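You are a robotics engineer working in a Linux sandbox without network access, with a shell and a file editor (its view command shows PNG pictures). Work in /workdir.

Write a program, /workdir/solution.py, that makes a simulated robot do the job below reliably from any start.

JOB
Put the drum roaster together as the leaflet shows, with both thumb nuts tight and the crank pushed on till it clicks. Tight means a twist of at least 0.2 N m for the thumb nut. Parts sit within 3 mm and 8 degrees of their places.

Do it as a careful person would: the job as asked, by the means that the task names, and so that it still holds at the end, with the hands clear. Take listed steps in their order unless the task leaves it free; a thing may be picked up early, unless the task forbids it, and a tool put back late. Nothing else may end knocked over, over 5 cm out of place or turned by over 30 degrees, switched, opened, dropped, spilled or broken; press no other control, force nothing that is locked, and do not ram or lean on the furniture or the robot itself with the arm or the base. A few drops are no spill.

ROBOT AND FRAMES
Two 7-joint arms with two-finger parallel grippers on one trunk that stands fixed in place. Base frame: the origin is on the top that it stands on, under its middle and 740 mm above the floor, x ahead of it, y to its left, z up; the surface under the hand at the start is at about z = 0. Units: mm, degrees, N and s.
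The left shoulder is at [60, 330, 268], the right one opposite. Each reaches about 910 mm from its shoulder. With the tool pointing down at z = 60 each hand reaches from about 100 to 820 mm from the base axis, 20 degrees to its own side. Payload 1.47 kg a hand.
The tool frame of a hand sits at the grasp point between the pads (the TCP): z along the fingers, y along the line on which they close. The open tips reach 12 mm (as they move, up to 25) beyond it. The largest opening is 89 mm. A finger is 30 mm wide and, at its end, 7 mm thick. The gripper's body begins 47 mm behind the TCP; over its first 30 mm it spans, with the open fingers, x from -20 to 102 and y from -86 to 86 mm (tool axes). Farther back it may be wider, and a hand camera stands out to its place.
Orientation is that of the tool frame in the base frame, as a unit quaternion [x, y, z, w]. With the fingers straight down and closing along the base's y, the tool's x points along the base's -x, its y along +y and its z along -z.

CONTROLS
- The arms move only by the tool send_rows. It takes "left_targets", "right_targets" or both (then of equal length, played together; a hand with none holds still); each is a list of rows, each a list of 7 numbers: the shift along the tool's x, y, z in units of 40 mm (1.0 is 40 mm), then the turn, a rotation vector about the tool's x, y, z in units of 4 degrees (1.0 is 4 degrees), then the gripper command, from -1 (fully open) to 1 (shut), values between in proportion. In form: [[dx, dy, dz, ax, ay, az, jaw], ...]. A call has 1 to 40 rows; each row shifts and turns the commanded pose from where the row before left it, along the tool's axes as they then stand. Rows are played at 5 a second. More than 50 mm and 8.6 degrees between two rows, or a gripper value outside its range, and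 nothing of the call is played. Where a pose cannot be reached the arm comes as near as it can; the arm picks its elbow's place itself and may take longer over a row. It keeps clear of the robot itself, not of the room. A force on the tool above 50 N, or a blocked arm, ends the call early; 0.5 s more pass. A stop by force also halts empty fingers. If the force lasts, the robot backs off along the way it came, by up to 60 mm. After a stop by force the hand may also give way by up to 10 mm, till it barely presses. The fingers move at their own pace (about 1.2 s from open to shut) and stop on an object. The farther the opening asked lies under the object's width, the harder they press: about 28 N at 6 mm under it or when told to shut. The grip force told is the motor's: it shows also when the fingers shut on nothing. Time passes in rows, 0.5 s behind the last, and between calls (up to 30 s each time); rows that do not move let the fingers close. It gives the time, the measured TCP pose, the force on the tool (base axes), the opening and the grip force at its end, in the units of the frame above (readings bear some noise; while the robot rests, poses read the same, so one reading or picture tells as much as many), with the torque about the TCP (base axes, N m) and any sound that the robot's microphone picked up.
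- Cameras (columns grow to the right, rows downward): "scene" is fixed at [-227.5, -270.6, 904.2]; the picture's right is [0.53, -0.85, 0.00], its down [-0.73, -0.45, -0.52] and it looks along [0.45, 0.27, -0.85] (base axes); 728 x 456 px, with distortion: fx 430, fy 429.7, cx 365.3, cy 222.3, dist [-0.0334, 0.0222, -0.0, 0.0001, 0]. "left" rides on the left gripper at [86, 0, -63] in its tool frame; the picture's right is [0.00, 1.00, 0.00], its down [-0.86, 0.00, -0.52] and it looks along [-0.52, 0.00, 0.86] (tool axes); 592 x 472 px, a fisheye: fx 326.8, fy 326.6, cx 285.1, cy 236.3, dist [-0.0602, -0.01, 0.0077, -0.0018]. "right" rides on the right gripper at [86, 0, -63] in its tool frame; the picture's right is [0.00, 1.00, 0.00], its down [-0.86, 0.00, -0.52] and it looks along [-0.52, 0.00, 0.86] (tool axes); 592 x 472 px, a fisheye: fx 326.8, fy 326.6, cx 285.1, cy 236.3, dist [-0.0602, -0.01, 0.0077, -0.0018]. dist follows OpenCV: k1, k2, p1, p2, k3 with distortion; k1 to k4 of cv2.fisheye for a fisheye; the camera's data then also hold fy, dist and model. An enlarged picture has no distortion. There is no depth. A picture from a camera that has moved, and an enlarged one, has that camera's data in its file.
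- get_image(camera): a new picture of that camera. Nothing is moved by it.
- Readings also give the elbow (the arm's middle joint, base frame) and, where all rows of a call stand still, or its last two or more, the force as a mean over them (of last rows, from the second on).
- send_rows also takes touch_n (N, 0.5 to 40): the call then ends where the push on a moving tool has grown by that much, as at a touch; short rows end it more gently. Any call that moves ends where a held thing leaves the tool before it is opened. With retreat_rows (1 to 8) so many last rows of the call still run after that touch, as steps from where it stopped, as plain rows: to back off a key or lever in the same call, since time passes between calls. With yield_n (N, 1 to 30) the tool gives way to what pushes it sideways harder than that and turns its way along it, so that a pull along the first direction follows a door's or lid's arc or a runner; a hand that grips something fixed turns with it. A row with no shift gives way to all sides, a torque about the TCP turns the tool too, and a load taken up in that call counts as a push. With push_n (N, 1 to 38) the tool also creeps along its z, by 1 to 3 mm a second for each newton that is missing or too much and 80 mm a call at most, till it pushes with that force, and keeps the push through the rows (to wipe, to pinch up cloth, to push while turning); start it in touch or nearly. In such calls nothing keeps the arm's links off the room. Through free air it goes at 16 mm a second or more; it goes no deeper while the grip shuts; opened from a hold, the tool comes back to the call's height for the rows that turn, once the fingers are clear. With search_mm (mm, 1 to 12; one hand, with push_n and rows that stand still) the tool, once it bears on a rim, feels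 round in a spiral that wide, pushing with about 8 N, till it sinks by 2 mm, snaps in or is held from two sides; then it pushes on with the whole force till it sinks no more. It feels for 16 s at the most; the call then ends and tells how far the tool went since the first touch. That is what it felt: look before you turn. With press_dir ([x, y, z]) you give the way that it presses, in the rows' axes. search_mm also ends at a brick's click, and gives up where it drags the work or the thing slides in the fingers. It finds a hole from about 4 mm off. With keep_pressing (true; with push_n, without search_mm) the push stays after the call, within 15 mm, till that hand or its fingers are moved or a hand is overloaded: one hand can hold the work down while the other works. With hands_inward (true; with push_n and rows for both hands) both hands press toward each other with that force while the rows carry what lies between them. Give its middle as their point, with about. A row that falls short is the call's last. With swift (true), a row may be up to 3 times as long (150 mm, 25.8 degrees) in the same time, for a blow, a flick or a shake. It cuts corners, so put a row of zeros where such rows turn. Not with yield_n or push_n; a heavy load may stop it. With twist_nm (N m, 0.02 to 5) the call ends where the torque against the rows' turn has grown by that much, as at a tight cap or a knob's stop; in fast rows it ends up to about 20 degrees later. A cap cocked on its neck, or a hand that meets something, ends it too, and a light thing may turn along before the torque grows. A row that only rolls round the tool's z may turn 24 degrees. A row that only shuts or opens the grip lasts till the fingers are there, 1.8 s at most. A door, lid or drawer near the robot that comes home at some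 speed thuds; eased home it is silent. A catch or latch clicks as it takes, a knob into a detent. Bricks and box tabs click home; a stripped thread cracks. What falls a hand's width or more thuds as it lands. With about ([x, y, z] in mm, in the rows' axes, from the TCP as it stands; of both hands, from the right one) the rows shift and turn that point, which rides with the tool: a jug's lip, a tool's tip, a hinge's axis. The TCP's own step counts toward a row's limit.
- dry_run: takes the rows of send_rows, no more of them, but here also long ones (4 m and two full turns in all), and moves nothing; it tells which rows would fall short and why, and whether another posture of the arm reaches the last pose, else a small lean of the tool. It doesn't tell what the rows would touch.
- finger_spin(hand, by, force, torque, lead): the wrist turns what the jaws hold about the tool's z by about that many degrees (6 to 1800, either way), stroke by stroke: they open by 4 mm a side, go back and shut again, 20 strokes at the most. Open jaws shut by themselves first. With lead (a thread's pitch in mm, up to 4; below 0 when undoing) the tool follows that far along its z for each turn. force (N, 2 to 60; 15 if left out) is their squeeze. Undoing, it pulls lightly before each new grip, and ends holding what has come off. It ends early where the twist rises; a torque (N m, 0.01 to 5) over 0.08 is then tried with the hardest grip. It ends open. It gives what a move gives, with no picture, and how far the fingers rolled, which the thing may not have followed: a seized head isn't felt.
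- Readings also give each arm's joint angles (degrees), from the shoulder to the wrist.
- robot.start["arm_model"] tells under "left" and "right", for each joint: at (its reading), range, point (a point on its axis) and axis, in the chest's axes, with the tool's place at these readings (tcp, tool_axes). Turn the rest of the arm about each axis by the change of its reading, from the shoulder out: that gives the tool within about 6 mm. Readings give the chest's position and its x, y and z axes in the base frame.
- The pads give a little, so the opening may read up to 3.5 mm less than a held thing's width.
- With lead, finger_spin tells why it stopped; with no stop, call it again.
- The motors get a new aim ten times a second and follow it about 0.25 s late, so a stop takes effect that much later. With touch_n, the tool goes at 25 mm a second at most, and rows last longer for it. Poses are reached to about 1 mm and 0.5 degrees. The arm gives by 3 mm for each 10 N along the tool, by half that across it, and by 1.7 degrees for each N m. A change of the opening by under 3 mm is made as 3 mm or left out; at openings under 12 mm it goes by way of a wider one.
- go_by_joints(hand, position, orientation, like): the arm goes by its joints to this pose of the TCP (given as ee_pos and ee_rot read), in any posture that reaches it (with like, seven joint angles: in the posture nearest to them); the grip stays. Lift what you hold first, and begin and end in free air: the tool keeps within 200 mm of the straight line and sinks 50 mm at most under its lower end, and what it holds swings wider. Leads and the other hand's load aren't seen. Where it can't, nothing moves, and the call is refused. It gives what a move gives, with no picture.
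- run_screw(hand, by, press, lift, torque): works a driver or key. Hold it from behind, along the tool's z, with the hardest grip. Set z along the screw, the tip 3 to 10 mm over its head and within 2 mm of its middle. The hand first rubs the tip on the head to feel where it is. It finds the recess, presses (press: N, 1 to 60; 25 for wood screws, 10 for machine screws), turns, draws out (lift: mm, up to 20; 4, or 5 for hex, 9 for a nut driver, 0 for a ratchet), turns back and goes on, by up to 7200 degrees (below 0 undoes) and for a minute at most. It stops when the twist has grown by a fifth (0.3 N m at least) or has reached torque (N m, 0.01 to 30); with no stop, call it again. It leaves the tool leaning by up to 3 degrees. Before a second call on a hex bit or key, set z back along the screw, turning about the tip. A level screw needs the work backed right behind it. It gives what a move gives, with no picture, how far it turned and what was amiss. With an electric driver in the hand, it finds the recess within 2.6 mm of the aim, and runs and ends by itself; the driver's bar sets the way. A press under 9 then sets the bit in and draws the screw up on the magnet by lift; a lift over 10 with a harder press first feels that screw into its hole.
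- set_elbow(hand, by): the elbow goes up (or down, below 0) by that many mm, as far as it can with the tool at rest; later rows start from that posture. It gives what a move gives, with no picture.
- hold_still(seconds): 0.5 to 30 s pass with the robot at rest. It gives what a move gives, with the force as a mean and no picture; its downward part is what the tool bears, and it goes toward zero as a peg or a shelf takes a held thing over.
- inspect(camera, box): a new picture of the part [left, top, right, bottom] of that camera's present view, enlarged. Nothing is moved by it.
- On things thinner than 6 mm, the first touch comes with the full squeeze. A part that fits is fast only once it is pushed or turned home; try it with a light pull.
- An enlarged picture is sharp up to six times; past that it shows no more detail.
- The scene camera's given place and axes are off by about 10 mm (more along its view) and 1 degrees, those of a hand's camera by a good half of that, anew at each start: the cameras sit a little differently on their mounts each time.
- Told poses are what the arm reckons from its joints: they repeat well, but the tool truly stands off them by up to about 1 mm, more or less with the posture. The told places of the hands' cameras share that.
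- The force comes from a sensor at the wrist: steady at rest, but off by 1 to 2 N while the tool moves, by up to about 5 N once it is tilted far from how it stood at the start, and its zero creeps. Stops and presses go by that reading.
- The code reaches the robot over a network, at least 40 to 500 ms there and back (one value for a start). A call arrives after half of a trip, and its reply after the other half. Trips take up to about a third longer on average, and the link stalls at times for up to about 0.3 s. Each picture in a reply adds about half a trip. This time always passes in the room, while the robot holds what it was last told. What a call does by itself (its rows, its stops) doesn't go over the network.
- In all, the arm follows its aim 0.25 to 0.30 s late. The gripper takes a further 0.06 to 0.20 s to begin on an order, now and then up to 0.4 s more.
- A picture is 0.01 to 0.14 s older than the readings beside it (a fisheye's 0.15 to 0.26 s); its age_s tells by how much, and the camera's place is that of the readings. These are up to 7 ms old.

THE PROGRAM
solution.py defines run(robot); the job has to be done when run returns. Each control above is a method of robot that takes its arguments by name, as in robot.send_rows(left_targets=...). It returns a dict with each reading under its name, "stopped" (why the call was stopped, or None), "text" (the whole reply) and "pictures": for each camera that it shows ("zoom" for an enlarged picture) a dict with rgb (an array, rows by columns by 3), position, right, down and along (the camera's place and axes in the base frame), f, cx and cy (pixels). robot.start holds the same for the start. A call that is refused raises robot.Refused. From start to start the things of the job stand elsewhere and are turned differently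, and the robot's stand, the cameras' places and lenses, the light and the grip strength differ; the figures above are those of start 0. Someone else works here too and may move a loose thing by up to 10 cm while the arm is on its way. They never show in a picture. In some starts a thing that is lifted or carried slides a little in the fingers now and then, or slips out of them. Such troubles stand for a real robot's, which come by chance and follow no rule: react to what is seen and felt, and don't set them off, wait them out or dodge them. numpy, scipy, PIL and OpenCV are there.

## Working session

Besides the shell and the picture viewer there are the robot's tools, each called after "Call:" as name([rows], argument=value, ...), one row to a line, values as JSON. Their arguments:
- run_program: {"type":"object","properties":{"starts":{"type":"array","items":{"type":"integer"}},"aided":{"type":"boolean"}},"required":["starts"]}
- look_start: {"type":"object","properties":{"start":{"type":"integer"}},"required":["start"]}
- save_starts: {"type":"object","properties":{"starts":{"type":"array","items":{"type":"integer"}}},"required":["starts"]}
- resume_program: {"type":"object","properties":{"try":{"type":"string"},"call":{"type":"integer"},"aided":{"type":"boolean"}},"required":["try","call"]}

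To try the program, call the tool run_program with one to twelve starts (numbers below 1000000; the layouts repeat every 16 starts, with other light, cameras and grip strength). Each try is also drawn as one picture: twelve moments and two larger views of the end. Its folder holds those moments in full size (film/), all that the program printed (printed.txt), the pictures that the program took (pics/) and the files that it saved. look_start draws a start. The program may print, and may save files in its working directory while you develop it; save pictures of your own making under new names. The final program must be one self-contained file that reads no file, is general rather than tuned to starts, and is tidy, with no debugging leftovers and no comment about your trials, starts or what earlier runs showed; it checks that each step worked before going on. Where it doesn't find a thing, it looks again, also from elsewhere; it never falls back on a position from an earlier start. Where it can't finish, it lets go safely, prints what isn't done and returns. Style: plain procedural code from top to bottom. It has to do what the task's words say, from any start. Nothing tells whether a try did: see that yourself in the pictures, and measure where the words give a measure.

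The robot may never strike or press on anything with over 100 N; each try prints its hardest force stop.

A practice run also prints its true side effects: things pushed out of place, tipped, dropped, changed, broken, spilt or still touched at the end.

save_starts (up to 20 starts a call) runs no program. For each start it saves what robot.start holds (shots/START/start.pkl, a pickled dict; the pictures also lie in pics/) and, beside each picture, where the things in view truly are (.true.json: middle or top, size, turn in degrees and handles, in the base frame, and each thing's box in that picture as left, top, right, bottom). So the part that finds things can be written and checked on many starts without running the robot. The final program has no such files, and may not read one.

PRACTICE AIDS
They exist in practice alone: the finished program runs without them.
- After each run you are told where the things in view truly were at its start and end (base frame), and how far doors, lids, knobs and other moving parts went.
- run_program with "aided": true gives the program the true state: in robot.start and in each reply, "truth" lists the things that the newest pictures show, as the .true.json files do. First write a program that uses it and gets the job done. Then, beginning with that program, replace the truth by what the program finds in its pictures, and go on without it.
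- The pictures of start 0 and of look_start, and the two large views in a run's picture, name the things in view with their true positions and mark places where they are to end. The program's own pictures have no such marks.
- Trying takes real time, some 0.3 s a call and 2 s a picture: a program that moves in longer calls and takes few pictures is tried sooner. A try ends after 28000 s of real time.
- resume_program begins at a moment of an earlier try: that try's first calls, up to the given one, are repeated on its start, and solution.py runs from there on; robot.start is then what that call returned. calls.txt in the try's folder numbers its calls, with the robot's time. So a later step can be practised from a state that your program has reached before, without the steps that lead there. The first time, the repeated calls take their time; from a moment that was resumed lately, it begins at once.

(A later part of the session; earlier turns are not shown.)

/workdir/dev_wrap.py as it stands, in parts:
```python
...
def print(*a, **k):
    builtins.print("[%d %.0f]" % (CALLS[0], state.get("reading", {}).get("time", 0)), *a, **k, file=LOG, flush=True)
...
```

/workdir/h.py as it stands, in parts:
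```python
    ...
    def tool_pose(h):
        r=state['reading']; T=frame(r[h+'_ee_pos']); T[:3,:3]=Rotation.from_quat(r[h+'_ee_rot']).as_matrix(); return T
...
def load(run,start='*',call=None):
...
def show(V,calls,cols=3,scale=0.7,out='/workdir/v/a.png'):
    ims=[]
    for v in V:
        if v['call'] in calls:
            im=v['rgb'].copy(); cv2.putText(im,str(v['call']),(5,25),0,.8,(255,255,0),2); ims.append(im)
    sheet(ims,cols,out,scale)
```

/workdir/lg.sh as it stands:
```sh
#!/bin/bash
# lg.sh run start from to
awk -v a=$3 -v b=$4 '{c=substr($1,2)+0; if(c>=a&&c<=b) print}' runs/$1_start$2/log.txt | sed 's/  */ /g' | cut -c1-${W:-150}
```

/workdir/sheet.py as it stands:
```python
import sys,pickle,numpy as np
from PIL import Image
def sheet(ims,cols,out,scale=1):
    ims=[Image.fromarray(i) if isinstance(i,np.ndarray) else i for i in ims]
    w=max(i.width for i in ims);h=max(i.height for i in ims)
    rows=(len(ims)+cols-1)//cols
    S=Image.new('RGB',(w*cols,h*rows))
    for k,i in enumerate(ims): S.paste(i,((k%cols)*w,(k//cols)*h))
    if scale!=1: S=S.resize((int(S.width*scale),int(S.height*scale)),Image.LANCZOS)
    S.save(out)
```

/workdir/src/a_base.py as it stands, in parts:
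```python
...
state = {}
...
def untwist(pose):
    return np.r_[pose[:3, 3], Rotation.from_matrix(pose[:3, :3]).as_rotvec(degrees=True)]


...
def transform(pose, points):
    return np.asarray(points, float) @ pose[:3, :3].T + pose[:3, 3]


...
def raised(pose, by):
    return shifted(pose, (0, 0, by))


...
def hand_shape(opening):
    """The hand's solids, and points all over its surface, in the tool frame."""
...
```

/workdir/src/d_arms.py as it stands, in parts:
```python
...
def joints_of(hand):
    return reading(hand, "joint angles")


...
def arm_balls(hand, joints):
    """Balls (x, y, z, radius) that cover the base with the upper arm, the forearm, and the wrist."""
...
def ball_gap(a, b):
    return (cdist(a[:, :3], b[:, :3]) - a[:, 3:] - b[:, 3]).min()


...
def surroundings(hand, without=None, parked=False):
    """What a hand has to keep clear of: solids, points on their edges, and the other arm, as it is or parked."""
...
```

```bash
cd /workdir && cat t11.py; cat dev_wrap.py; cat ev.sh; sed -n 1,60p h.py
```

```text
exec(open('h.py').read())
import re
cases=[]
for f in sorted(glob.glob('runs/02[2-9]_start*/log.txt')):
    for l in open(f):
        m=re.match(r'\[(\d+) .*no free way for the (\w+)',l)
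        if m: cases.append((int(f[5:8]),int(f.split('start')[1].split('/')[0]),int(m[1]),m[2]))
def parts(hand,q,opening,scene,load):
    upper, fore, wrist = arm_balls(hand, q); balls = np.r_[upper[upper[:, 2] > 200], fore, wrist]
    T=arm_frames(hand, q)[0]; skin = transform(T, hand_shape(round(opening))["skin"][::3]); skin = np.c_[skin, np.zeros(len(skin))]
    return dict(hand=hand_clearance(T,opening,scene,load),solid=(distances(scene["solids"], balls[:, :3])-balls[:,3]).min(),clut=(clutter_gaps(balls[:, :3])-balls[:,3]).min(),oth=ball_gap(np.r_[balls, skin], scene["balls"]),own=ball_gap(np.r_[wrist, skin], upper) - 8)
for r,s,c,hand in sorted(set(cases)):
    load(r,s,c); plan=state['plan']; ld=wo=None
    if plan and plan.get('held'):
        kind,_,entry,height=steps_left()[0]; ld,wo=load_of(plan),plan['thing']
        goal=raised(plan['place'],3)@inverse(plan['grip'])@frame((0,0,-HOVER)) if 'place' in plan else seat_tool(plan,plan['seat'],((entry+14)*(kind=='crank'),0,height)) if 'seat' in plan else None
    else: goal=state['tried'][-1][1]@frame((0,0,-HOVER)) if state.get('tried') else None
    if goal is None: continue
    t=time.time(); ro=route(hand,goal,ld,wo); t=time.time()-t
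    scene=surroundings(hand,wo); here=joints_of(hand); there=posture(hand,goal); op=opening_of(hand)
    print(r,s,c,hand,ld and ld[0],'route',ro and len(ro),'%.1fs'%t,here.round(),there if there is None else there.round())
    if ro is None and there is not None:
        rise, fall = (solve(hand, overhead(hand, pose), q) for pose, q in ((tool_pose(hand), here), (goal, there)))
        st=[q for q in (here,rise,fall,there) if q is not None]
        print('    rise/fall',rise is not None,fall is not None,[ '%s %.0f'%min(parts(hand,q,op,scene,ld).items(),key=lambda i:i[1]) for q in st],'legs',['%s %.0f'%min([i for q in joint_path(a,b) for i in parts(hand,q,op,scene,ld).items()],key=lambda i:i[1]) for a,b in zip(st,st[1:])])


# ---- dev only
import pickle, time, traceback, builtins, os
np.set_printoptions(precision=2, suppress=True, linewidth=200)
LOG = open("log.txt", "w")
VIEWS, SNAPS = [], {}
def print(*a, **k):
    builtins.print("[%d %.0f]" % (CALLS[0], state.get("reading", {}).get("time", 0)), *a, **k, file=LOG, flush=True)
CALLS = [0, None]
KNOWN, HELD = [], {}
def watch(truth):
    plan = state.get("plan")
    for t in truth:
        c = np.array(t["centre"])
        if plan and plan.get("held") and t["name"].endswith(plan["thing"]["kind"]) and c[2] > t["size"][2] / 2 + 5 - 50 * (plan["thing"]["kind"] == "drum"):
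            rel = np.r_[transform(inverse(tool_pose(plan["hand"])), c), t["tilt"]]
            if np.linalg.norm(rel[:3]) < 110 and (HELD.get("plan") is not plan or abs(rel - HELD["rel"])[:3].max() > 3.2) and not any(np.linalg.norm(c - p) < 2.5 for n, p, k in KNOWN):
                print("HELD" if HELD.get("plan") is plan else "  held", t["name"], rel.round(1), c)
                HELD.update(plan=plan, rel=rel)
            continue
        if not any(n == t["name"] and np.linalg.norm(c - p) < 2.5 and abs(t["tilt"] - k) < 4 for n, p, k in KNOWN):
            if sum(n == t["name"] for n, p, k in KNOWN) >= 1 + (t["name"].split()[-1] in ("cap", "nut", "leaflet")):
                print("TRUTH", t["name"], t["centre"], t["yaw"], t["tilt"])
            KNOWN.append((t["name"], c, t["tilt"]))
class Spy:
    def __init__(self, robot):
        self.r, self.start, self.Refused = robot, robot.start, robot.Refused
    def __getattr__(self, name):
        def call(**k):
            try:
                r = getattr(self.r, name)(**k)
            except self.Refused as e:
                print("  !", name, "refused", e, k.get("position"), k.get("like")); raise
            CALLS[0] += 1
            if r.get("truth"):
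                CALLS[1] = r["truth"]
                if "left_ee_pos" in r:
                    state["reading"] = r
                watch(r["truth"])
            h = k.get("hand") or ("left" if "left_targets" in k else "right")
            if name not in ("get_image", "inspect", "dry_run"):
                extra = [l[:250] for l in r["text"].split("\n") if not l.startswith(("time:", "left_", "right_", "chest", "head pan")) and "joints allow" not in l]
                print("   .", name[:4], h[0], len(k.get(h + "_targets", [])), {a: b for a, b in k.items() if a not in (h + "_targets", "hand", "position", "orientation", "like")} or "",
                      r[h + "_ee_pos"], "F", r[h + "_wrist_force"], "T", r[h + "_torque"], "w", r[h + "_grip_width"], np.round(r[h + "_joint angles"]).astype(int) if name[0] in "gf" else "",
                      np.round(k["like"]).astype(int) if "like" in k else "", *[e.replace("the force on the tool changed by as much as was asked; the commanded pose now lies on the row's line, as far along as the tool got", "touch") for e in extra])
            return r
        return call
_make_view = make_view
def make_view(picture, hand):
    v = _make_view(picture, hand)
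    v["id"] = len(VIEWS)
    VIEWS.append(dict(v, call=CALLS[0], truth=CALLS[1], rgb=cv2.imencode(".png", v["rgb"], [cv2.IMWRITE_PNG_COMPRESSION, 1])[1]))
    return v
def snapshot():
    keep = {k: v for k, v in state.items() if k not in ("robot", "views", "lens", "reading")}
    keep["reading"] = {k: v for k, v in state["reading"].items() if k != "pictures"}
    keep["view ids"] = [v["id"] for v in state["views"]]
    SNAPS[CALLS[0]] = pickle.dumps(keep)
    print("SNAP")
_begin = begin
def begin(robot):
    if not RESUME:
        return _begin(robot)
    d = pickle.load(open("/workdir/runs/%s/pics.pkl" % RESUME[0], "rb"))
    CALLS[0] = RESUME[1]
    SNAPS.update({c: s for c, s in d["snaps"].items() if c <= RESUME[1]})
    for v in d["views"]:
        if v["call"] <= RESUME[1]:
            VIEWS.append(v)
    full = lambda v: dict(v, rgb=cv2.imdecode(v["rgb"], 1))
    state.update(pickle.loads(d["snaps"][RESUME[1]]))
    state.update(robot=robot, views=[full(VIEWS[i]) for i in state["view ids"]], lens={v["hand"]: full(v) for v in VIEWS[:2]})
    if "left_ee_pos" in robot.start:
        note(robot.start)
_run = run
def run(robot):
    try:
        _run(Spy(robot))
    except Exception:
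        traceback.print_exc(limit=-2); print(traceback.format_exc())
    snapshot()
    pickle.dump(dict(views=VIEWS, snaps=SNAPS), open("pics.pkl", "wb"))
#!/bin/bash
# notable events of a run
for d in runs/$1_start${2:-*}/; do echo "== $d inspected $(grep -c ' inspect ' $d/log.txt)"; grep -E "Trouble|DROP|GIVEUP|refused|Error|examine|on seat|Not done|crack" $d/log.txt | sed -E 's/  +/ /g; s/Trouble: //; s/the (left|right) hand (did not get through|was stopped): stopped.*left the tool.*/SLIP \2/; s/(found no way there).*/\1/' | cut -c1-${W:-110} | head -${N:-30}; done
import pickle,sys,time,glob,os
for f in sorted(glob.glob('/workdir/src/[a-y]_*.py')): exec(compile(open(f).read(),f,'exec'))
from sheet import sheet
from lay import truth
np.set_printoptions(precision=2,suppress=True,linewidth=200)
state['mount']={h:np.eye(4) for h in HANDS}
if 'tool_pose' not in globals():
    def tool_pose(h):
        r=state['reading']; T=frame(r[h+'_ee_pos']); T[:3,:3]=Rotation.from_quat(r[h+'_ee_rot']).as_matrix(); return T
    def opening_of(h): return state['reading'][h+'_grip_width']
def draw(view,kind,pose,im=None,col=(255,0,0),blockers=()):
    im=view['rgb'].copy() if im is None else im
    pts,n,sc=outline(SHAPES[kind],pose,view,blockers)
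    for u in project(view,transform(pose,pts)): cv2.circle(im,(int(u[0]*16),int(u[1]*16)),10,col,-1,cv2.LINE_AA,4)
    return im
def start_views(s):
    state['reading']=pickle.load(open(f'/workdir/shots/{s}/start.pkl','rb'))
    return [make_view(state['reading']['pictures'][h],h) for h in HANDS]
def load(run,start='*',call=None):
    d=pickle.load(open(glob.glob(f'/workdir/runs/{run:03d}_start{start}/pics.pkl')[0],'rb'))
    for v in d['views']: v['rgb']=cv2.imdecode(v['rgb'],1)
    if 'snaps' in d:
        state.update(pickle.loads(d['snaps'][max(c for c in d['snaps'] if call is None or c<=call)])); state['views']=[d['views'][i] for i in state['view ids']]
    else:
        state.update(d['state']); state['reading']=d['reading']
    state['lens']={v['hand']:v for v in d['views'][:2]}
    return d['views']
def show(V,calls,cols=3,scale=0.7,out='/workdir/v/a.png'):
    ims=[]
    for v in V:
        if v['call'] in calls:
            im=v['rgb'].copy(); cv2.putText(im,str(v['call']),(5,25),0,.8,(255,255,0),2); ims.append(im)
    sheet(ims,cols,out,scale)
```

```bash
cd /workdir && W=230 ./lg.sh 030 50 215 275 | cut -c1-230; echo ------; W=230 ./lg.sh 030 52 425 460
```

```text
[215 367] grip drum [ 0.14 -0.1 -0.03 -0. -0.1 0.01] 0.68
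[215 367] stand [ 0.33 -0.37 0.02 -0. -0. 0.01] 0.57
[216 369] . send r 6 [363.4, -171.1, 172.8] F [0.6, 0.2, -3.8] T [-0.32, 0.07, 0.02] w 22.0 
[217 369] grip drum [ 0.03 -0.07 -0.04 0. 0.06 -0.03] 0.7
[217 369] stand [ 0.2 -0.35 -0.01 -0. -0. -0.02] 0.51
[218 371] . send r 3 [363.6, -170.3, 162.9] F [0.4, 2.5, -2.1] T [-0.27, 0.01, 0.06] w 22.0 
[219 373] . send r 3 [363.6, -170.3, 162.9] F [-0.8, 4.1, -1.0] T [-0.27, 0.01, 0.08] w 22.0 
[220 374] . send r 3 [363.9, -170.3, 162.4] F [-0.7, 4.2, 0.0] T [-0.29, 0.0, 0.08] w 22.0 
[221 375] . send r 18 {'touch_n': 3} [363.0, -170.3, 161.3] F [-0.1, 4.3, -3.8] T [-0.28, 0.08, 0.08] w 22.0 stopped in row 4 (right hand): touch
[221 375] felt [-1.09 -0.54 18.93]
[222 377] . send r 4 [362.8, -170.5, 161.8] F [-0.9, 4.8, -5.5] T [-0.23, 0.1, 0.09] w 22.0 
[223 378] . send r 18 {'touch_n': 3} [362.9, -170.4, 161.7] F [-1.1, 2.6, -2.4] T [-0.29, 0.06, 0.04] w 22.0 stopped in row 3 (right hand): touch
[223 378] felt [-1. -0.56 19.34]
[224 380] . send r 4 [362.9, -170.7, 162.3] F [-1.0, 8.2, -5.9] T [-0.2, 0.09, 0.15] w 22.0 
[225 381] . send r 18 {'touch_n': 3} [362.8, -170.8, 162.3] F [0.3, 4.5, -3.0] T [-0.27, 0.06, 0.1] w 22.0 stopped in row 3 (right hand): touch
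[225 381] felt [-0.6 -1.23 19.93]
[226 382] . send r 4 [362.9, -170.7, 162.3] F [-2.6, 6.7, -5.1] T [-0.22, 0.06, 0.1] w 22.0 
[227 384] . send r 18 {'touch_n': 3} [362.9, -170.6, 162.2] F [-3.2, 4.4, -1.7] T [-0.28, 0.06, 0.05] w 22.0 stopped in row 3 (right hand): touch
[227 384] felt [-0.68 -0.77 19.35]
[228 385] . send r 4 [362.7, -170.8, 162.7] F [0.2, 6.3, -5.8] T [-0.2, 0.09, 0.13] w 22.0 
[229 386] . send r 18 {'touch_n': 3} [362.7, -170.8, 162.6] F [-1.7, 2.6, -2.3] T [-0.29, 0.03, 0.04] w 22.0 stopped in row 3 (right hand): touch
[229 386] felt [-0.56 -1.21 20.05]
[230 388] . send r 4 [362.5, -171.0, 162.8] F [-1.1, 8.6, -6.1] T [-0.2, 0.09, 0.15] w 22.0 
[230 388] seated [-0.4 -1.23 20.34]
[231 390] . send r 5 [361.9, -173.5, 174.0] F [-2.6, 0.9, -3.9] T [-0.29, 0.15, -0.01] w 22.0 
[232 390] grip drum [ 0.17 0.23 0.26 -0. 0.01 -0.05] 0.69
[232 390] stand [ 0.16 -0.33 -0.1 -0. -0. 0. ] 0.48
[233 392] . send r 3 [365.2, -170.5, 164.6] F [1.4, 2.7, -2.1] T [-0.3, 0.03, 0.07] w 22.0 
[234 393] . send r 3 [364.0, -170.0, 161.9] F [2.0, 5.0, -1.7] T [-0.29, 0.01, 0.11] w 22.0 
[235 394] . send r 3 [363.6, -170.0, 162.2] F [2.8, 6.7, -2.6] T [-0.26, -0.01, 0.16] w 22.0 
[236 395] . send r 17 {'touch_n': 3} [363.5, -170.0, 162.2] F [1.9, 2.8, -3.7] T [-0.28, 0.07, 0.09] w 22.0 stopped in row 2 (right hand): touch
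[236 395] felt [-1.14 -0.08 19.4 ]
[237 397] . send r 4 [361.2, -173.2, 163.1] F [-2.0, 1.3, -4.7] T [-0.23, 0.13, 0.02] w 22.0 
[238 398] . send r 18 {'touch_n': 3} [361.1, -173.4, 162.7] F [0.8, -0.1, -4.1] T [-0.28, 0.09, 0.02] w 22.0 stopped in row 3 (right hand): touch
[238 398] felt [ 2.15 -2.14 19.63]
[239 399] . send r 4 [361.2, -174.6, 164.5] F [-1.7, 0.4, -4.9] T [-0.28, 0.13, 0.0] w 22.0 
[240 401] . send r 19 {'touch_n': 3} [361.1, -174.4, 163.8] F [0.0, 0.3, -3.8] T [-0.27, 0.1, 0.02] w 22.0 stopped in row 4 (right hand): touch
[240 401] felt [ 3.14 -2.4 20.73]
[241 402] . send r 4 [361.3, -175.4, 165.7] F [0.4, 0.1, -4.3] T [-0.29, 0.1, 0.01] w 22.0 
[242 404] . send r 21 {'touch_n': 3} [360.7, -175.5, 161.9] F [0.7, 0.2, -3.1] T [-0.29, 0.09, 0.03] w 22.0 stopped in row 6 (right hand): touch
[242 404] felt [ 4.21 -2.88 18.83]
[243 406] . send r 4 [360.9, -176.6, 163.5] F [-0.4, -0.3, -4.5] T [-0.3, 0.1, 0.0] w 22.0 
[244 407] . send r 18 {'touch_n': 3} [361.0, -176.6, 162.1] F [0.6, 0.4, -2.9] T [-0.31, 0.11, 0.0] w 22.0 stopped in row 5 (right hand): touch
[244 407] felt [ 5.33 -2.47 19.03]
[245 409] . send r 4 [360.5, -176.7, 163.6] F [0.7, 0.1, -4.2] T [-0.31, 0.08, 0.01] w 22.0 
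[245 409] seated [ 5.39 -3.16 20.53]
[246 411] . send r 5 [361.1, -177.3, 173.6] F [0.8, 0.0, -4.3] T [-0.29, 0.11, 0.03] w 22.0 
[247 412] . send r 3 [362.7, -171.3, 172.6] F [0.6, 0.1, -4.1] T [-0.3, 0.06, 0.02] w 22.0 
[248 412] grip drum [ 0.14 -0.16 -0.2 0. -0.01 -0.18] 0.71
[248 412] stand [ 0.37 -0.34 0.06 -0. -0. -0.02] 0.49
[249 414] . send r 3 [363.1, -170.5, 163.4] F [0.5, 2.6, -3.0] T [-0.29, 0.07, 0.06] w 22.0 
[250 415] . send r 3 [363.6, -170.4, 162.6] F [-0.7, 2.9, -2.1] T [-0.31, 0.07, 0.05] w 22.0 
[251 416] . send r 3 [363.6, -170.4, 162.6] F [-0.5, 4.1, -1.4] T [-0.31, 0.06, 0.08] w 22.0 
[252 418] . send r 18 {'touch_n': 3} [363.5, -170.0, 161.7] F [-0.6, 2.4, -2.3] T [-0.3, 0.07, 0.06] w 22.0 stopped in row 5 (right hand): touch
[252 418] felt [-1.19 0.01 18.69]
[253 420] . send r 4 [362.9, -170.6, 162.2] F [0.7, 8.0, -5.7] T [-0.22, 0.1, 0.17] w 22.0 
[254 421] . send r 17 {'touch_n': 3} [362.9, -170.5, 162.1] F [1.1, 5.1, -3.8] T [-0.29, 0.08, 0.12] w 22.0 stopped in row 3 (right hand): touch
[254 421] felt [-0.71 -0.78 18.98]
[255 422] . send r 4 [362.9, -170.6, 162.4] F [-1.1, 5.4, -5.8] T [-0.24, 0.11, 0.09] w 22.0 
[256 424] . send r 17 {'touch_n': 3} [362.9, -170.5, 162.3] F [-1.2, 3.1, -2.5] T [-0.3, 0.1, 0.06] w 22.0 stopped in row 3 (right hand): touch
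[256 424] felt [-0.68 -0.72 19.08]
[257 425] . send r 4 [362.7, -170.8, 162.7] F [-1.2, 8.5, -5.9] T [-0.2, 0.14, 0.16] w 22.0 
[258 426] . send r 18 {'touch_n': 3} [362.6, -170.7, 162.6] F [1.5, 4.9, -4.3] T [-0.3, 0.08, 0.1] w 22.0 stopped in row 3 (right hand): touch
[258 426] felt [-0.5 -1.22 19.38]
[259 428] . send r 4 [362.7, -170.8, 162.7] F [-2.3, 7.2, -5.2] T [-0.21, 0.15, 0.12] w 22.0 
[260 429] . send r 18 {'touch_n': 3} [362.7, -170.7, 162.7] F [-3.1, 4.8, -1.8] T [-0.28, 0.11, 0.08] w 22.0 stopped in row 3 (right hand): touch
[260 429] felt [-0.5 -1.19 19.49]
[261 431] . send r 4 [362.4, -171.0, 163.3] F [0.4, 6.6, -5.7] T [-0.2, 0.16, 0.14] w 22.0 
[261 431] seated [-0.24 -1.74 20.19]
[262 432] . send r 5 [363.1, -172.7, 174.2] F [0.5, 0.3, -4.1] T [-0.3, 0.08, 0.02] w 22.0 
[262 432] Trouble: the drum does not go onto its seat.
[262 432] SNAP
[263 434] TRUTH roasting drum [359.0, -111.0, 157.0] -175.0 90
[263 434] . send r 5 [363.1, -172.6, 174.3] F [0.6, 0.1, -3.8] T [-0.31, 0.06, 0.01] w 22.0 
[264 435] TRUTH roasting drum [359.0, -111.0, 252.0] -176.0 90
[264 435] . go_b r 0 [362.9, -172.2, 269.7] F [0.8, 0.1, -3.9] T [-0.31, 0.11, 0.02] w 22.0 [ 19 -30 1 139 12 68 101] [ 20 -30 1 139 12 68 101]
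[265 438] TRUTH roasting drum [402.0, -308.0, 252.0] -75.0 90
[265 438] . go_b r 0 [461.2, -292.5, 269.9] F [0.7, 0.4, -3.7] T [0.03, -0.15, 0.02] w 22.0 [ 10 -5 -4 114 -2 83 -8] [ 6 -5 0 113 -2 83 -9]
[266 440] TRUTH roasting drum [402.0, -308.0, 123.0] -75.0 90
[266 440] . go_b r 0 [461.3, -292.4, 140.5] F [0.8, 0.3, -3.9] T [0.03, -0.14, 0.01] w 22.0 [ 10 3 -4 127 -2 62 -8] [ 6 3 0 127 -2 62 -8]
[267 441] . send r 2 [461.8, -292.6, 140.5] F [0.8, 0.4, -4.0] T [0.02, -0.15, 0.02] w 22.0 
[268 441] grip drum [-0.39 -0.12 0.22 0. 0.16 -0.2 ] 0.69
[269 445] TRUTH roasting drum [388.0, -312.0, 57.0] -75.0 90
[269 445] . send r 15 {'touch_n': 6} [446.8, -296.4, 74.8] F [0.9, 0.1, -4.1] T [0.07, -0.13, 0.0] w 22.0 
[270 447] . send r 15 {'touch_n': 3} [447.5, -296.5, 69.4] F [0.7, 0.0, -2.4] T [0.02, -0.03, 0.04] w 22.0 stopped in row 8 (right hand): touch
[271 449] . send r 3 [447.4, -296.5, 69.3] F [0.8, 0.1, 0.3] T [-0.01, 0.12, 0.01] w 27.4 
[272 451] . send r 7 [461.2, -292.6, 137.8] F [0.7, 0.2, 0.1] T [-0.03, 0.12, 0.02] w 27.4 
[273 451] sight drum [-0.19 -0.29 0.08 0. 0.01 -0.05] 0.56
[273 451] SNAP
[273 451] PLAN drum right 22 10 False None
[274 454] . send r 3 [461.2, -292.6, 137.7] F [0.9, 0.2, 0.2] T [-0.03, 0.14, 0.01] w 34.6 
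[275 455] . go_b r 0 [452.6, -319.1, 138.0] F [0.8, 0.1, 0.2] T [-0.02, 0.11, 0.04] w 34.6 [ 4 -3 -9 136 17 54 -31] [ -5 -3 0 136 17 54 -31]
------
[425 1059] . go_b l 0 [548.4, 238.3, 331.3] F [-0.2, -0.6, -1.2] T [0.11, -0.05, -0.02] w 42.5 [ -6 7 23 92 -12 86 -65] [ -7 7 24 92 -12 86 -65]
[426 1061] . go_b l 0 [328.3, 597.9, 397.9] F [-0.3, -0.3, -1.0] T [0.05, -0.07, 0.0] w 42.5 [-45 -18 0 107 0 91 0] [-45 -17 0 107 0 91 0]
[427 1063] . send l 2 [328.0, 599.1, 397.8] F [-0.1, -0.6, -1.1] T [0.08, -0.03, 0.0] w 42.5 
[428 1064] . send r 3 [328.6, -598.5, 397.8] F [-0.6, 0.0, -0.8] T [0.0, -0.09, -0.01] w 33.6 
[429 1067] . go_b r 0 [318.0, -325.0, 326.5] F [0.0, -0.4, -0.4] T [0.04, 0.02, -0.02] w 33.6 [ 15 -32 -9 128 -5 98 -25] [ 16 -32 -10 128 -5 97 -25]
[430 1069] . go_b r 0 [160.8, -230.9, 246.5] F [0.0, -1.2, -0.5] T [0.13, 0.03, -0.05] w 33.6 [ 73 -45 -16 148 -10 104 -52] [ 75 -46 -18 149 -10 104 -51]
[431 1071] . go_b r 0 [16.3, -238.9, 125.7] F [-0.7, -0.9, -0.8] T [0.1, -0.11, 0.05] w 33.6 [112 -60 1 175 2 85 13] [111 -60 2 175 2 85 13]
[432 1073] . go_b r 0 [-8.8, -192.6, 94.3] F [-0.1, -1.4, -0.8] T [0.13, -0.02, 0.02] w 33.6 [112 -31 1 168 4 68 6] [112 -31 0 168 3 68 6]
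[433 1074] . send r 2 [-8.8, -192.6, 94.3] F [-0.4, -1.0, -1.1] T [0.07, -0.06, 0.03] w 33.6 
[434 1074] sight crank [ 0.59 -0.74 0.15 -2.31 -2.85 1.54] 0.62
[435 1077] . send r 10 {'touch_n': 6} [-5.5, -210.1, 54.0] F [-0.7, -0.8, -0.9] T [0.04, -0.11, 0.06] w 33.6 
[436 1077] sight crank [-0.14 0.01 -0.09 0.07 -0.05 0.04] 0.61
[437 1079] . send r 7 {'touch_n': 6} [-1.9, -219.8, 30.7] F [-0.9, -0.9, -0.7] T [0.08, -0.14, 0.07] w 33.6 
[438 1081] . send r 3 [-1.9, -219.9, 30.7] F [-0.7, -1.2, -0.7] T [0.1, -0.11, 0.06] w 20.9 
[439 1083] TRUTH roaster crank [11.0, -191.0, 20.0] 106.0 87
[439 1083] . send r 5 [-1.8, -220.3, 39.5] F [-0.5, -1.2, -1.4] T [0.07, -0.08, 0.05] w 20.9 
[440 1085] held roaster crank [31.7 19. 7.4 87. ] [ -2. -161. 73.]
[440 1085] . send r 7 [-14.0, -190.7, 92.9] F [-0.4, -1.2, -1.5] T [0.08, -0.08, 0.05] w 20.9 
[441 1085] grip crank [ 0.44 -0.11 -0.2 0.1 0.07 0.18] 0.57
[441 1085] Trouble: no free way for the right hand.
[441 1085] SNAP
[442 1088] TRUTH roaster crank [-1.0, -161.0, 73.0] 107.0 87
[442 1088] . send r 5 [-13.9, -190.8, 92.8] F [-0.5, -1.2, -1.5] T [0.08, -0.09, 0.05] w 20.9 
[443 1089] TRUTH roaster crank [-1.0, -163.0, 77.0] 106.0 87
[443 1089] . go_b r 0 [-14.2, -192.0, 96.5] F [-0.9, -1.3, -1.4] T [0.07, -0.14, 0.08] w 20.9 [113 -27 3 165 3 69 8] [116 -27 0 165 2 69 9]
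[444 1090] . send r 2 [-13.8, -191.0, 96.4] F [-0.9, -1.3, -1.4] T [0.1, -0.14, 0.07] w 20.9 
[445 1090] grip crank [-0.2 0.39 0.18 -0.06 -0.19 -0.04] 0.6
[446 1094] TRUTH roaster crank [10.0, -191.0, 17.0] 106.0 87
[446 1094] . send r 15 {'touch_n': 6} [-2.6, -220.4, 37.1] F [-0.7, -1.2, -1.2] T [0.1, -0.1, 0.07] w 20.9 
[447 1097] . send r 16 {'touch_n': 3} [-1.8, -220.5, 30.8] F [-0.7, -1.0, -0.6] T [0.09, -0.1, 0.06] w 20.9 stopped in row 9 (right hand): touch
[448 1098] . send r 3 [-1.8, -220.5, 30.8] F [-0.8, -1.1, -0.6] T [0.11, -0.13, 0.07] w 26.4 
[449 1101] . send r 7 [-13.9, -191.7, 93.6] F [-0.4, -1.2, -1.0] T [0.08, -0.07, 0.04] w 26.4 
[450 1101] sight crank [ 0.31 -0.02 0.19 0.05 0.19 -0.16] 0.63
[450 1101] SNAP
[450 1101] PLAN crank right 21 7 (array([170.76, 91.96, 10.95]), array([0., 0., 1.])) None
[451 1107] . send r 3 [-13.9, -191.8, 93.5] F [-0.4, -1.1, -1.1] T [0.07, -0.07, 0.03] w 33.1 
[452 1109] . go_b r 0 [-30.3, -172.1, 92.7] F [-0.8, 0.5, 0.0] T [-0.07, -0.11, -0.06] w 33.1 [141 -32 3 171 -22 62 -39] [144 -32 0 171 -23 63 -38]
[453 1110] . send r 2 [-30.3, -172.0, 92.7] F [-0.6, 0.4, -0.1] T [-0.06, -0.08, -0.05] w 33.1 
[454 1110] sight crank [-0.21 0.13 -0.13 -0.5 -0.65 -0.06] 0.77
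[455 1113] . send r 11 {'touch_n': 6} [-11.3, -168.3, 52.2] F [-0.7, 0.5, 0.2] T [-0.08, -0.09, -0.05] w 33.1 
[456 1113] sight crank [ 0.28 -0.09 0. 0.16 0.12 0.02] 0.74
[457 1115] . send r 7 {'touch_n': 6} [1.5, -165.2, 30.8] F [-0.6, 0.3, -0.1] T [-0.04, -0.09, -0.03] w 33.1 
[458 1117] . send r 3 [1.6, -165.2, 30.7] F [-0.5, 0.3, -0.1] T [-0.03, -0.08, -0.04] w 21.6 
[459 1119] . send r 5 [1.5, -165.2, 38.6] F [-0.7, 0.4, -0.4] T [-0.04, -0.09, -0.05] w 21.6 
[460 1121] held roaster crank [ 7.5 -26.8 19.7 87. ] [ -21. -198. 72.]
[460 1121] . send r 7 [-31.4, -172.4, 92.0] F [-0.8, 0.7, -0.5] T [-0.09, -0.1, -0.07] w 21.6 
```

```bash
cd /workdir && W=200 ./lg.sh 030 50 200 215; W=200 ./lg.sh 030 50 276 300; cat > t15.py <<'E'
exec(open('h.py').read())
V=load(30,50,262)
show(V,[215,217,232,248,287,288,289,290],3,0.8)
print(untwist(state['stand']['right']))
E
python t15.py
```

```text
[200 346] . go_b r 0 [447.2, -298.2, 141.1] F [0.5, 0.4, 0.2] T [-0.06, 0.08, 0.0] w 33.8 [ 6 -8 -1 141 0 47 -10] [ 5 -8 0 141 0 47 -10]
[201 347] . send r 2 [447.3, -297.7, 141.2] F [0.6, 0.5, 0.3] T [-0.08, 0.09, 0.0] w 33.8 
[202 347] sight drum [-0.08 0.3 0.17 0. 0.12 0.33] 0.58
[203 350] . send r 11 {'touch_n': 6} [446.3, -296.3, 95.7] F [0.8, 0.3, 0.1] T [-0.04, 0.13, -0.01] w 33.8 
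[204 350] sight drum [-0.19 0.28 0.03 0. 0. -0.13] 0.56
[205 352] . send r 6 {'touch_n': 6} [447.0, -297.1, 70.9] F [0.8, 0.3, 0.1] T [-0.06, 0.14, 0.0] w 33.8 
[206 354] . send r 5 [443.9, -297.6, 71.6] F [0.7, 0.2, 0.1] T [-0.02, 0.12, 0.0] w 33.8 
[207 356] . send r 3 [443.9, -297.5, 71.6] F [0.6, 0.4, 0.1] T [-0.01, 0.11, -0.02] w 22.0 
[208 357] TRUTH roasting drum [388.0, -313.0, 60.0] -75.0 90
[208 357] . send r 4 [443.1, -297.7, 79.8] F [0.8, 0.2, -4.2] T [0.05, -0.13, -0.01] w 22.0 
[209 359] held roasting drum [-56.5 -0.1 30. 79. ] [ 390. -312. 112.]
[209 359] . send r 7 [444.5, -296.9, 141.8] F [0.6, 0.4, -4.1] T [0.02, -0.15, -0.01] w 22.0 
[210 359] grip drum [ -0.44 -2.01 -0.14 -0.01 0.26 -11.46] 0.71
[211 362] . go_b r 0 [444.3, -297.1, 270.3] F [0.7, 0.3, -4.1] T [0.03, -0.15, 0.0] w 22.0 [ 6 -18 0 128 0 70 -10] [ 6 -17 0 128 0 70 -10]
[212 364] . go_b r 0 [364.0, -170.6, 269.9] F [1.0, 0.6, -4.0] T [-0.34, 0.1, 0.02] w 22.0 [ 20 -29 1 138 12 68 102] [ 21 -29 0 139 12 68 102]
[213 366] . go_b r 0 [363.7, -171.6, 232.6] F [0.6, 0.1, -3.8] T [-0.31, 0.07, 0.01] w 22.0 [ 22 -28 -1 144 12 62 101] [ 21 -28 0 144 12 61 101]
[214 367] . send r 2 [363.8, -171.7, 232.9] F [0.8, 0.0, -3.7] T [-0.3, 0.1, 0.02] w 22.0 
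[215 367] grip drum [ 0.14 -0.1 -0.03 -0. -0.1 0.01] 0.68
[215 367] stand [ 0.33 -0.37 0.02 -0. -0. 0.01] 0.57
[276 456] . send r 2 [452.7, -319.1, 137.9] F [0.8, 0.1, 0.3] T [-0.04, 0.11, 0.04] w 34.6 
[277 456] sight drum [-0.02 0.27 0.06 0. 0.1 -0.09] 0.58
[278 459] . send r 10 {'touch_n': 6} [449.0, -308.2, 94.4] F [0.8, 0.2, 0.3] T [-0.03, 0.11, 0.04] w 34.6 
[279 459] sight drum [-0.11 0.01 0.14 0. -0.02 0.02] 0.48
[280 461] . send r 6 {'touch_n': 6} [448.6, -302.0, 70.9] F [0.7, -0.1, 0.3] T [0.01, 0.1, 0.03] w 34.6 
[281 463] . send r 6 [443.9, -302.9, 70.7] F [2.2, 0.7, 0.3] T [0.01, 0.14, -0.01] w 34.6 
[282 465] . send r 3 [443.8, -303.0, 70.6] F [0.7, -0.1, 0.3] T [0.01, 0.12, 0.02] w 21.6 
[283 467] . send r 4 [444.0, -303.4, 79.1] F [0.4, 0.1, -4.2] T [0.05, -0.18, 0.01] w 21.6 
[284 469] held roasting drum [-56.4 -0.1 19. 90. ] [ 392. -330. 119.]
[284 469] . send r 7 [447.8, -320.2, 137.3] F [0.8, -0.1, -3.7] T [0.05, -0.16, 0.03] w 21.6 
[285 469] grip drum [-0.67 0.34 -0.3 0. 0.32 0.18] 0.66
[286 471] . go_b r 0 [448.0, -319.9, 269.6] F [0.3, 0.1, -4.1] T [0.03, -0.21, 0.02] w 21.6 [ 3 -13 -8 124 13 75 -24] [ 4 -13 -9 124 12 75 -24]
[287 474] . go_b r 0 [363.4, -167.2, 269.9] F [0.7, -0.8, -3.6] T [-0.21, 0.08, -0.02] w 21.6 [ 26 -26 2 135 1 71 113] [ 28 -26 0 135 0 71 114]
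[288 475] . go_b r 0 [364.0, -166.8, 234.3] F [0.5, -0.1, -3.8] T [-0.26, 0.07, 0.0] w 21.6 [ 26 -24 2 139 1 65 113] [ 28 -25 0 140 0 65 114]
[289 476] . send r 2 [364.0, -166.8, 234.7] F [0.6, 0.0, -3.8] T [-0.27, 0.07, 0.01] w 21.6 
[290 476] grip drum [ 0.14 0.41 0.1 0. -0.15 0.01] 0.72
[290 476] stand [ 0.32 -0.11 0.14 -0. -0. 0.02] 0.56
[291 479] . send r 6 [363.4, -167.3, 175.3] F [0.7, -0.1, -3.7] T [-0.27, 0.11, 0.0] w 21.6 
[292 479] grip drum [-0.11 -0.11 -0.06 -0. 0.04 -0.05] 0.75
[292 479] stand [ 0.4 -0.39 0.06 -0. -0. 0.01] 0.53
[293 481] . send r 3 [362.6, -167.5, 164.8] F [0.5, 0.0, -3.8] T [-0.28, 0.07, -0.01] w 21.6 
[294 482] . send r 3 [363.3, -167.0, 164.5] F [0.5, 0.0, -3.9] T [-0.28, 0.06, 0.0] w 21.6 
[295 486] . send r 20 {'touch_n': 3} [363.6, -166.8, 149.6] F [0.8, 0.6, -2.7] T [-0.27, 0.09, 0.0] w 21.6 stopped in row 16 (right hand): touch
[295 486] felt [-0.48 0.65 4.51]
[296 486] grip drum [-0.15 -0.17 0.06 -0. 0.05 -0.13] 0.72
[296 486] seated [-0.62 0.76 4.54]
[297 488] TRUTH roasting drum [359.0, -109.0, 125.0] -176.0 90
[297 488] . send r 3 [363.5, -166.9, 149.6] F [0.7, 0.1, 0.3] T [-0.02, 0.11, 0.01] w 25.9 
[298 491] . send r 8 [363.8, -166.7, 239.8] F [0.5, 0.0, 0.3] T [0.01, 0.08, 0.01] w 25.9 
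[299 491] inspect drum [-0.66 -0.21 -0.59 0. 0.14 -0.09] 0.68
[299 491] SNAP
[299 491] PLAN cap left 16 13 (array([422. , 78.14, 0. ]), array([0., 0., 1.])) None
[300 497] . go_b r 0 [328.3, -598.8, 398.0] F [0.6, 0.0, 0.1] T [-0.01, 0.11, 0.0] w 25.9 [-43 -17 -2 107 0 91 0] [-45 -17 0 107 0 91 0]
[ 358.58 -101.44    6.41    0.      0.    -85.86]
```

View /workdir/v/a.png

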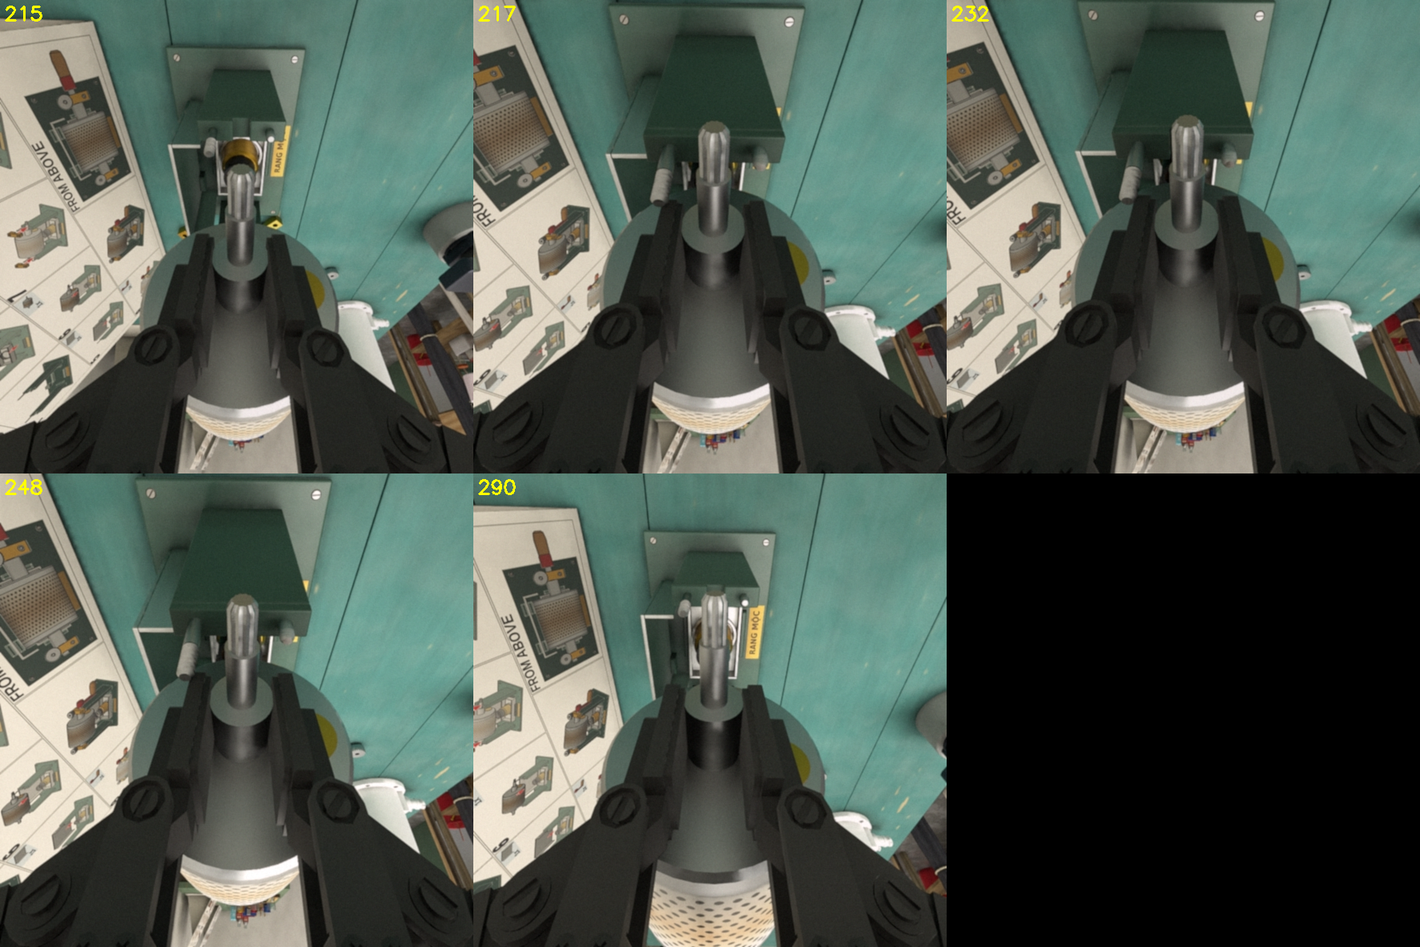

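```bash
cd /workdir && cat > t15.py <<'E'
exec(open('h.py').read())
V=load(30,49,101)
print(joints_of('right'),joints_of('left'),untwist(tool_pose('left')))
hand='left'; scene=surroundings(hand)
balls=np.concatenate(arm_balls('right',joints_of('right')))
for z in (0,40,60,80):
  T=raised(tool_pose(hand),z)
  for op in (4,53,89):
    sk=transform(T,hand_shape(op)['skin'])
    d=cdist(sk,balls[:,:3])-balls[:,3]; i,j=np.unravel_index(d.argmin(),d.shape)
    print(z,op,round(d.min(),1),sk[i].round(),hand_shape(op)['skin'][i].round(),balls[j].round(), round(ball_gap(np.c_[sk,np.zeros(len(sk))],scene['balls']),1))
print(balls.round())
E
python t15.py; grep -c "leant" runs/0[12]*/log.txt | grep -v ":0"
```

```text
[-42.6 -17.4  -1.9 106.8  -0.5  90.7   0.4] [ 77.2  15.8   0.2 118.2  -0.4  46.3  47.4] [ 171.5  -163.    106.6  -173.54   46.94   -0.18]
0 4 48.8 [ 145. -208.  274.] [   0.   52. -168.] [  90. -297.  268.   55.] 11.8
0 53 48.8 [ 145. -208.  274.] [   0.   52. -168.] [  90. -297.  268.   55.] 11.8
0 89 47.3 [ 119. -235.  192.] [ -9.  88. -86.] [  90. -297.  268.   55.] 10.3
40 4 45.4 [ 128. -199.  331.] [ -19.   52. -185.] [  71. -279.  352.   55.] 8.4
40 53 37.9 [ 134. -227.  225.] [  0.  74. -79.] [  90. -297.  268.   55.] 0.9
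40 89 22.4 [ 119. -235.  232.] [ -9.  88. -86.] [  90. -297.  268.   55.] -14.6
60 4 43.3 [ 128. -199.  351.] [ -19.   52. -185.] [  71. -279.  352.   55.] 6.3
60 53 30.5 [ 134. -227.  245.] [  0.  74. -79.] [  90. -297.  268.   55.] -6.5
60 89 15.3 [ 119. -235.  252.] [ -9.  88. -86.] [  90. -297.  268.   55.] -21.7
80 4 43.4 [ 128. -199.  354.] [ -19.   52. -168.] [  71. -279.  352.   55.] 6.4
80 53 27.4 [ 134. -227.  265.] [  0.  74. -79.] [  90. -297.  268.   55.] -9.6
80 89 13.6 [ 119. -235.  272.] [ -9.  88. -86.] [  90. -297.  268.   55.] -23.4
[[  60. -330.    0.   52.]
 [  60. -330.   33.   52.]
 [  60. -330.   67.   52.]
 [  60. -330.  100.   52.]
 [  60. -330.  134.   52.]
 [  60. -330.  167.   52.]
 [  60. -330.  201.   52.]
 [  60. -330.  234.   52.]
 [  60. -330.  268.   52.]
 [  60. -330.  268.   55.]
 [  53. -323.  299.   55.]
 [  46. -317.  330.   55.]
 [  39. -310.  361.   55.]
 [  31. -303.  392.   55.]
 [  24. -297.  423.   55.]
 [  17. -290.  454.   55.]
 [  10. -284.  485.   55.]
 [   3. -277.  516.   55.]
 [  -4. -270.  548.   55.]
 [  30. -363.  268.   55.]
 [  50. -341.  268.   55.]
 [  70. -319.  268.   55.]
 [  90. -297.  268.   55.]
 [  10. -345.  352.   55.]
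 [  31. -323.  352.   55.]
 [  51. -301.  352.   55.]
 [  71. -279.  352.   55.]
 [  -0. -338.  563.   58.]
 [  21. -316.  563.   58.]
 [  42. -295.  563.   58.]
 [  63. -274.  564.   58.]
 [  72. -410.  641.   45.]
 [  93. -388.  642.   45.]
 [ 114. -367.  642.   45.]
 [ 135. -345.  642.   45.]
 [  30. -306.  641.   50.]
 [  55. -330.  641.   50.]
 [  79. -354.  641.   50.]
 [ 103. -378.  642.   50.]
 [ 128. -402.  642.   50.]
 [ 152. -426.  642.   50.]
 [ 177. -449.  643.   50.]
 [ 201. -473.  643.   50.]
 [ 226. -497.  644.   50.]
 [ 250. -521.  644.   50.]
 [ 275. -545.  644.   50.]
 [ 243. -578.  644.   45.]
 [ 264. -556.  644.   45.]
 [ 285. -535.  644.   45.]
 [ 306. -513.  644.   45.]
 [ 329. -598.  567.   45.]
 [ 329. -599.  595.   45.]
 [ 329. -599.  622.   45.]
 [ 329. -599.  650.   45.]
 [ 329. -599.  677.   45.]]
runs/020_start9/log.txt:1
runs/028_start46/log.txt:1
```

```bash
cd /workdir && cat ed.py && grep -E "TRUTH|PLAN|Trouble|examine" runs/030_start49/log.txt | sed -n 1,90p | cut -c1-170
```

```text
def sub(f,a,b):
    s=open(f).read(); assert s.count(a)==1,(f,a,s.count(a)); open(f,'w').write(s.replace(a,b))
def swap(f,name,text):
    """replace a top-level def"""
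    import re
    s=open(f).read()
    m=re.search(r'^def %s\(.*?(?=^\S|\Z)'%name,s[:],re.S|re.M)
    a=s.index('def %s('%name) if s.startswith('def %s('%name) else s.index('\ndef %s('%name)+1
    m=re.search(r'\n\n\n',s[a:]); b=a+m.start() if m else len(s)
    open(f,'w').write(s[:a]+text.strip('\n')+(s[b:] or '\n') if text.strip() else s[:a]+s[b+3:])
[67 80] PLAN pan left 50 6 False None
[89 144] TRUTH chaff pan [351.0, -170.0, 15.0] -95.0 0
[91 148] PLAN burner left 42 11 False None
[101 165] TRUTH spirit burner [184.0, -137.0, 21.0] 94.0 0
[101 165] Trouble: the left hand did not get through: stopped in row 7 (left hand): the held thing left the tool; the commanded pose is now the measured one.
[119 197] examine burner [ 184. -137.   20.] [0. 0. 1.] 0 124
[119 197] PLAN burner left 42 14 False None
[139 231] TRUTH spirit burner [351.0, -169.0, 30.0] -82.0 0
[141 234] PLAN ring right 34.8 7 (array([ 158.  , -564.25,    0.  ]), array([0., 0., 1.])) None
[161 267] TRUTH flame ring [159.0, -564.0, 9.0] -177.0 0
[164 270] PLAN ring right 34.8 13 False None
[177 289] Trouble: the right hand was stopped: stopped (right hand): the held thing left the tool; the commanded pose is now the measured one.
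[178 291] TRUTH flame ring [79.0, -703.0, 18.0] -174.0 90
[179 292] TRUTH flame ring [20.0, -709.0, 18.0] 6.0 90
[180 294] TRUTH flame ring [17.0, -710.0, 18.0] 6.0 90
[197 322] examine ring [  17. -709.   17.] [1. 0. 0.] 0 95
[197 322] PLAN ring right None 12 False [51.96 30.    0.  ]
[206 351] TRUTH flame ring [13.0, -710.0, 17.0] 6.0 90
[224 383] examine ring [  68. -679.   18.] [1. 0. 0.] 2 -14
[245 423] examine ring [  13. -710.   17.] [1. 0. 0.] 0 119
[245 423] PLAN ring right None 12 False [51.96 30.    0.  ]
[268 480] examine ring [  64. -680.   17.] [1. 0. 0.] 3 12
[289 519] examine ring [  22. -709.   17.] [1. 0. 0.] 0 64
[289 519] PLAN ring right None 12 False [51.96 30.    0.  ]
[295 544] TRUTH flame ring [31.0, -708.0, 17.0] 14.0 90
[314 575] examine ring [  74. -680.   17.] [1. 0. 0.] 1 -11
[337 617] examine ring [  31. -708.   17.] [1. 0. 0.] 0 61
[337 617] PLAN ring right 18 -9 (array([ 496.11, -597.76,   17.4 ]), array([1., 0., 0.])) None
[351 645] Trouble: the right hand did not get through: stopped in row 5 (right hand): the held thing left the tool; the commanded pose is now the measured one.
[352 647] TRUTH flame ring [40.0, -706.0, 18.0] 17.0 90
[373 680] examine ring [  40. -706.   17.] [1. 0. 0.] 0 65
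[373 680] PLAN ring right 34.8 -3 (array([ 101.39, -663.63,   17.4 ]), array([1., 0., 0.])) None
[394 723] TRUTH flame ring [111.0, -664.0, 17.0] 107.0 90
[395 725] TRUTH flame ring [112.0, -668.0, 18.0] 107.0 90
[408 741] examine ring [ 112. -667.   18.] [1. 0. 0.] 0 93
[408 741] PLAN ring right 34.8 12 (array([ 117.97, -665.2 ,   17.4 ]), array([1., 0., 0.])) None
[429 776] TRUTH flame ring [112.0, -660.0, 17.0] 62.0 90
[442 794] examine ring [ 111. -659.   17.] [1. 0. 0.] 0 109
[442 794] PLAN ring right 34.8 12 (array([ 101.39, -663.63,   17.4 ]), array([1., 0., 0.])) None
[476 846] examine ring [ 110. -662.   17.] [1. 0. 0.] 0 109
[476 846] PLAN ring right 34.8 17 (array([ 110.  , -661.01,    0.  ]), array([-0., -0.,  1.])) None
[497 882] TRUTH flame ring [110.0, -660.0, 14.0] -43.0 1
[498 884] TRUTH flame ring [111.0, -661.0, 10.0] -43.0 1
[512 904] examine ring [ 110. -661.    9.] [0. 0. 1.] 0 54
[512 904] PLAN ring right 34.8 14 False None
[539 949] TRUTH flame ring [352.0, -169.0, 51.0] -38.0 0
[541 952] PLAN screen left 2.6 15 False None
[567 1000] TRUTH wind screen [394.0, -173.0, 54.0] -95.0 0
[569 1003] PLAN drum right 22 14 False None
[583 1026] TRUTH roasting drum [373.0, -415.0, 59.0] -77.0 90
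[596 1046] TRUTH roasting drum [350.0, -176.0, 125.0] 175.0 90
[598 1048] PLAN cap right 54 14 False None
[623 1090] TRUTH bearing cap [359.0, -84.0, 132.0] -95.0 0
[625 1092] PLAN cap right 16 13 (array([374.  ,  11.24,   0.  ]), array([0., 0., 1.])) None
[642 1118] TRUTH bearing cap [374.0, 13.0, 7.0] 20.0 0
[645 1121] PLAN cap left 54 12 False None
[678 1175] TRUTH bearing cap [344.0, -254.0, 132.0] -96.0 0
[680 1177] PLAN nut left 25 11 False None
[704 1282] TRUTH thumb nut [376.0, -86.0, 149.0] -6.0 0
[705 1344] TRUTH thumb nut [376.0, -86.0, 146.0] 159.0 0
[710 1384] PLAN nut left 25 9 False None
[733 1478] TRUTH thumb nut [361.0, -255.0, 149.0] 34.0 0
[735 1576] TRUTH thumb nut [361.0, -255.0, 146.0] -7.0 0
[739 1592] PLAN crank right 58 9 (array([ 277.06, -463.55,   10.95]), array([0., 0., 1.])) None
[752 1612] TRUTH roaster crank [194.0, -413.0, 19.0] -58.0 87
[758 1620] TRUTH roaster crank [242.0, -484.0, 16.0] -102.0 90
[759 1622] TRUTH roaster crank [243.0, -484.0, 12.0] -103.0 90
[762 1626] PLAN crank right 22 12 False None
[772 1641] TRUTH roaster crank [242.0, -486.0, 19.0] -103.0 87
[787 1662] TRUTH roaster crank [338.0, -299.0, 98.0] 175.0 90
```

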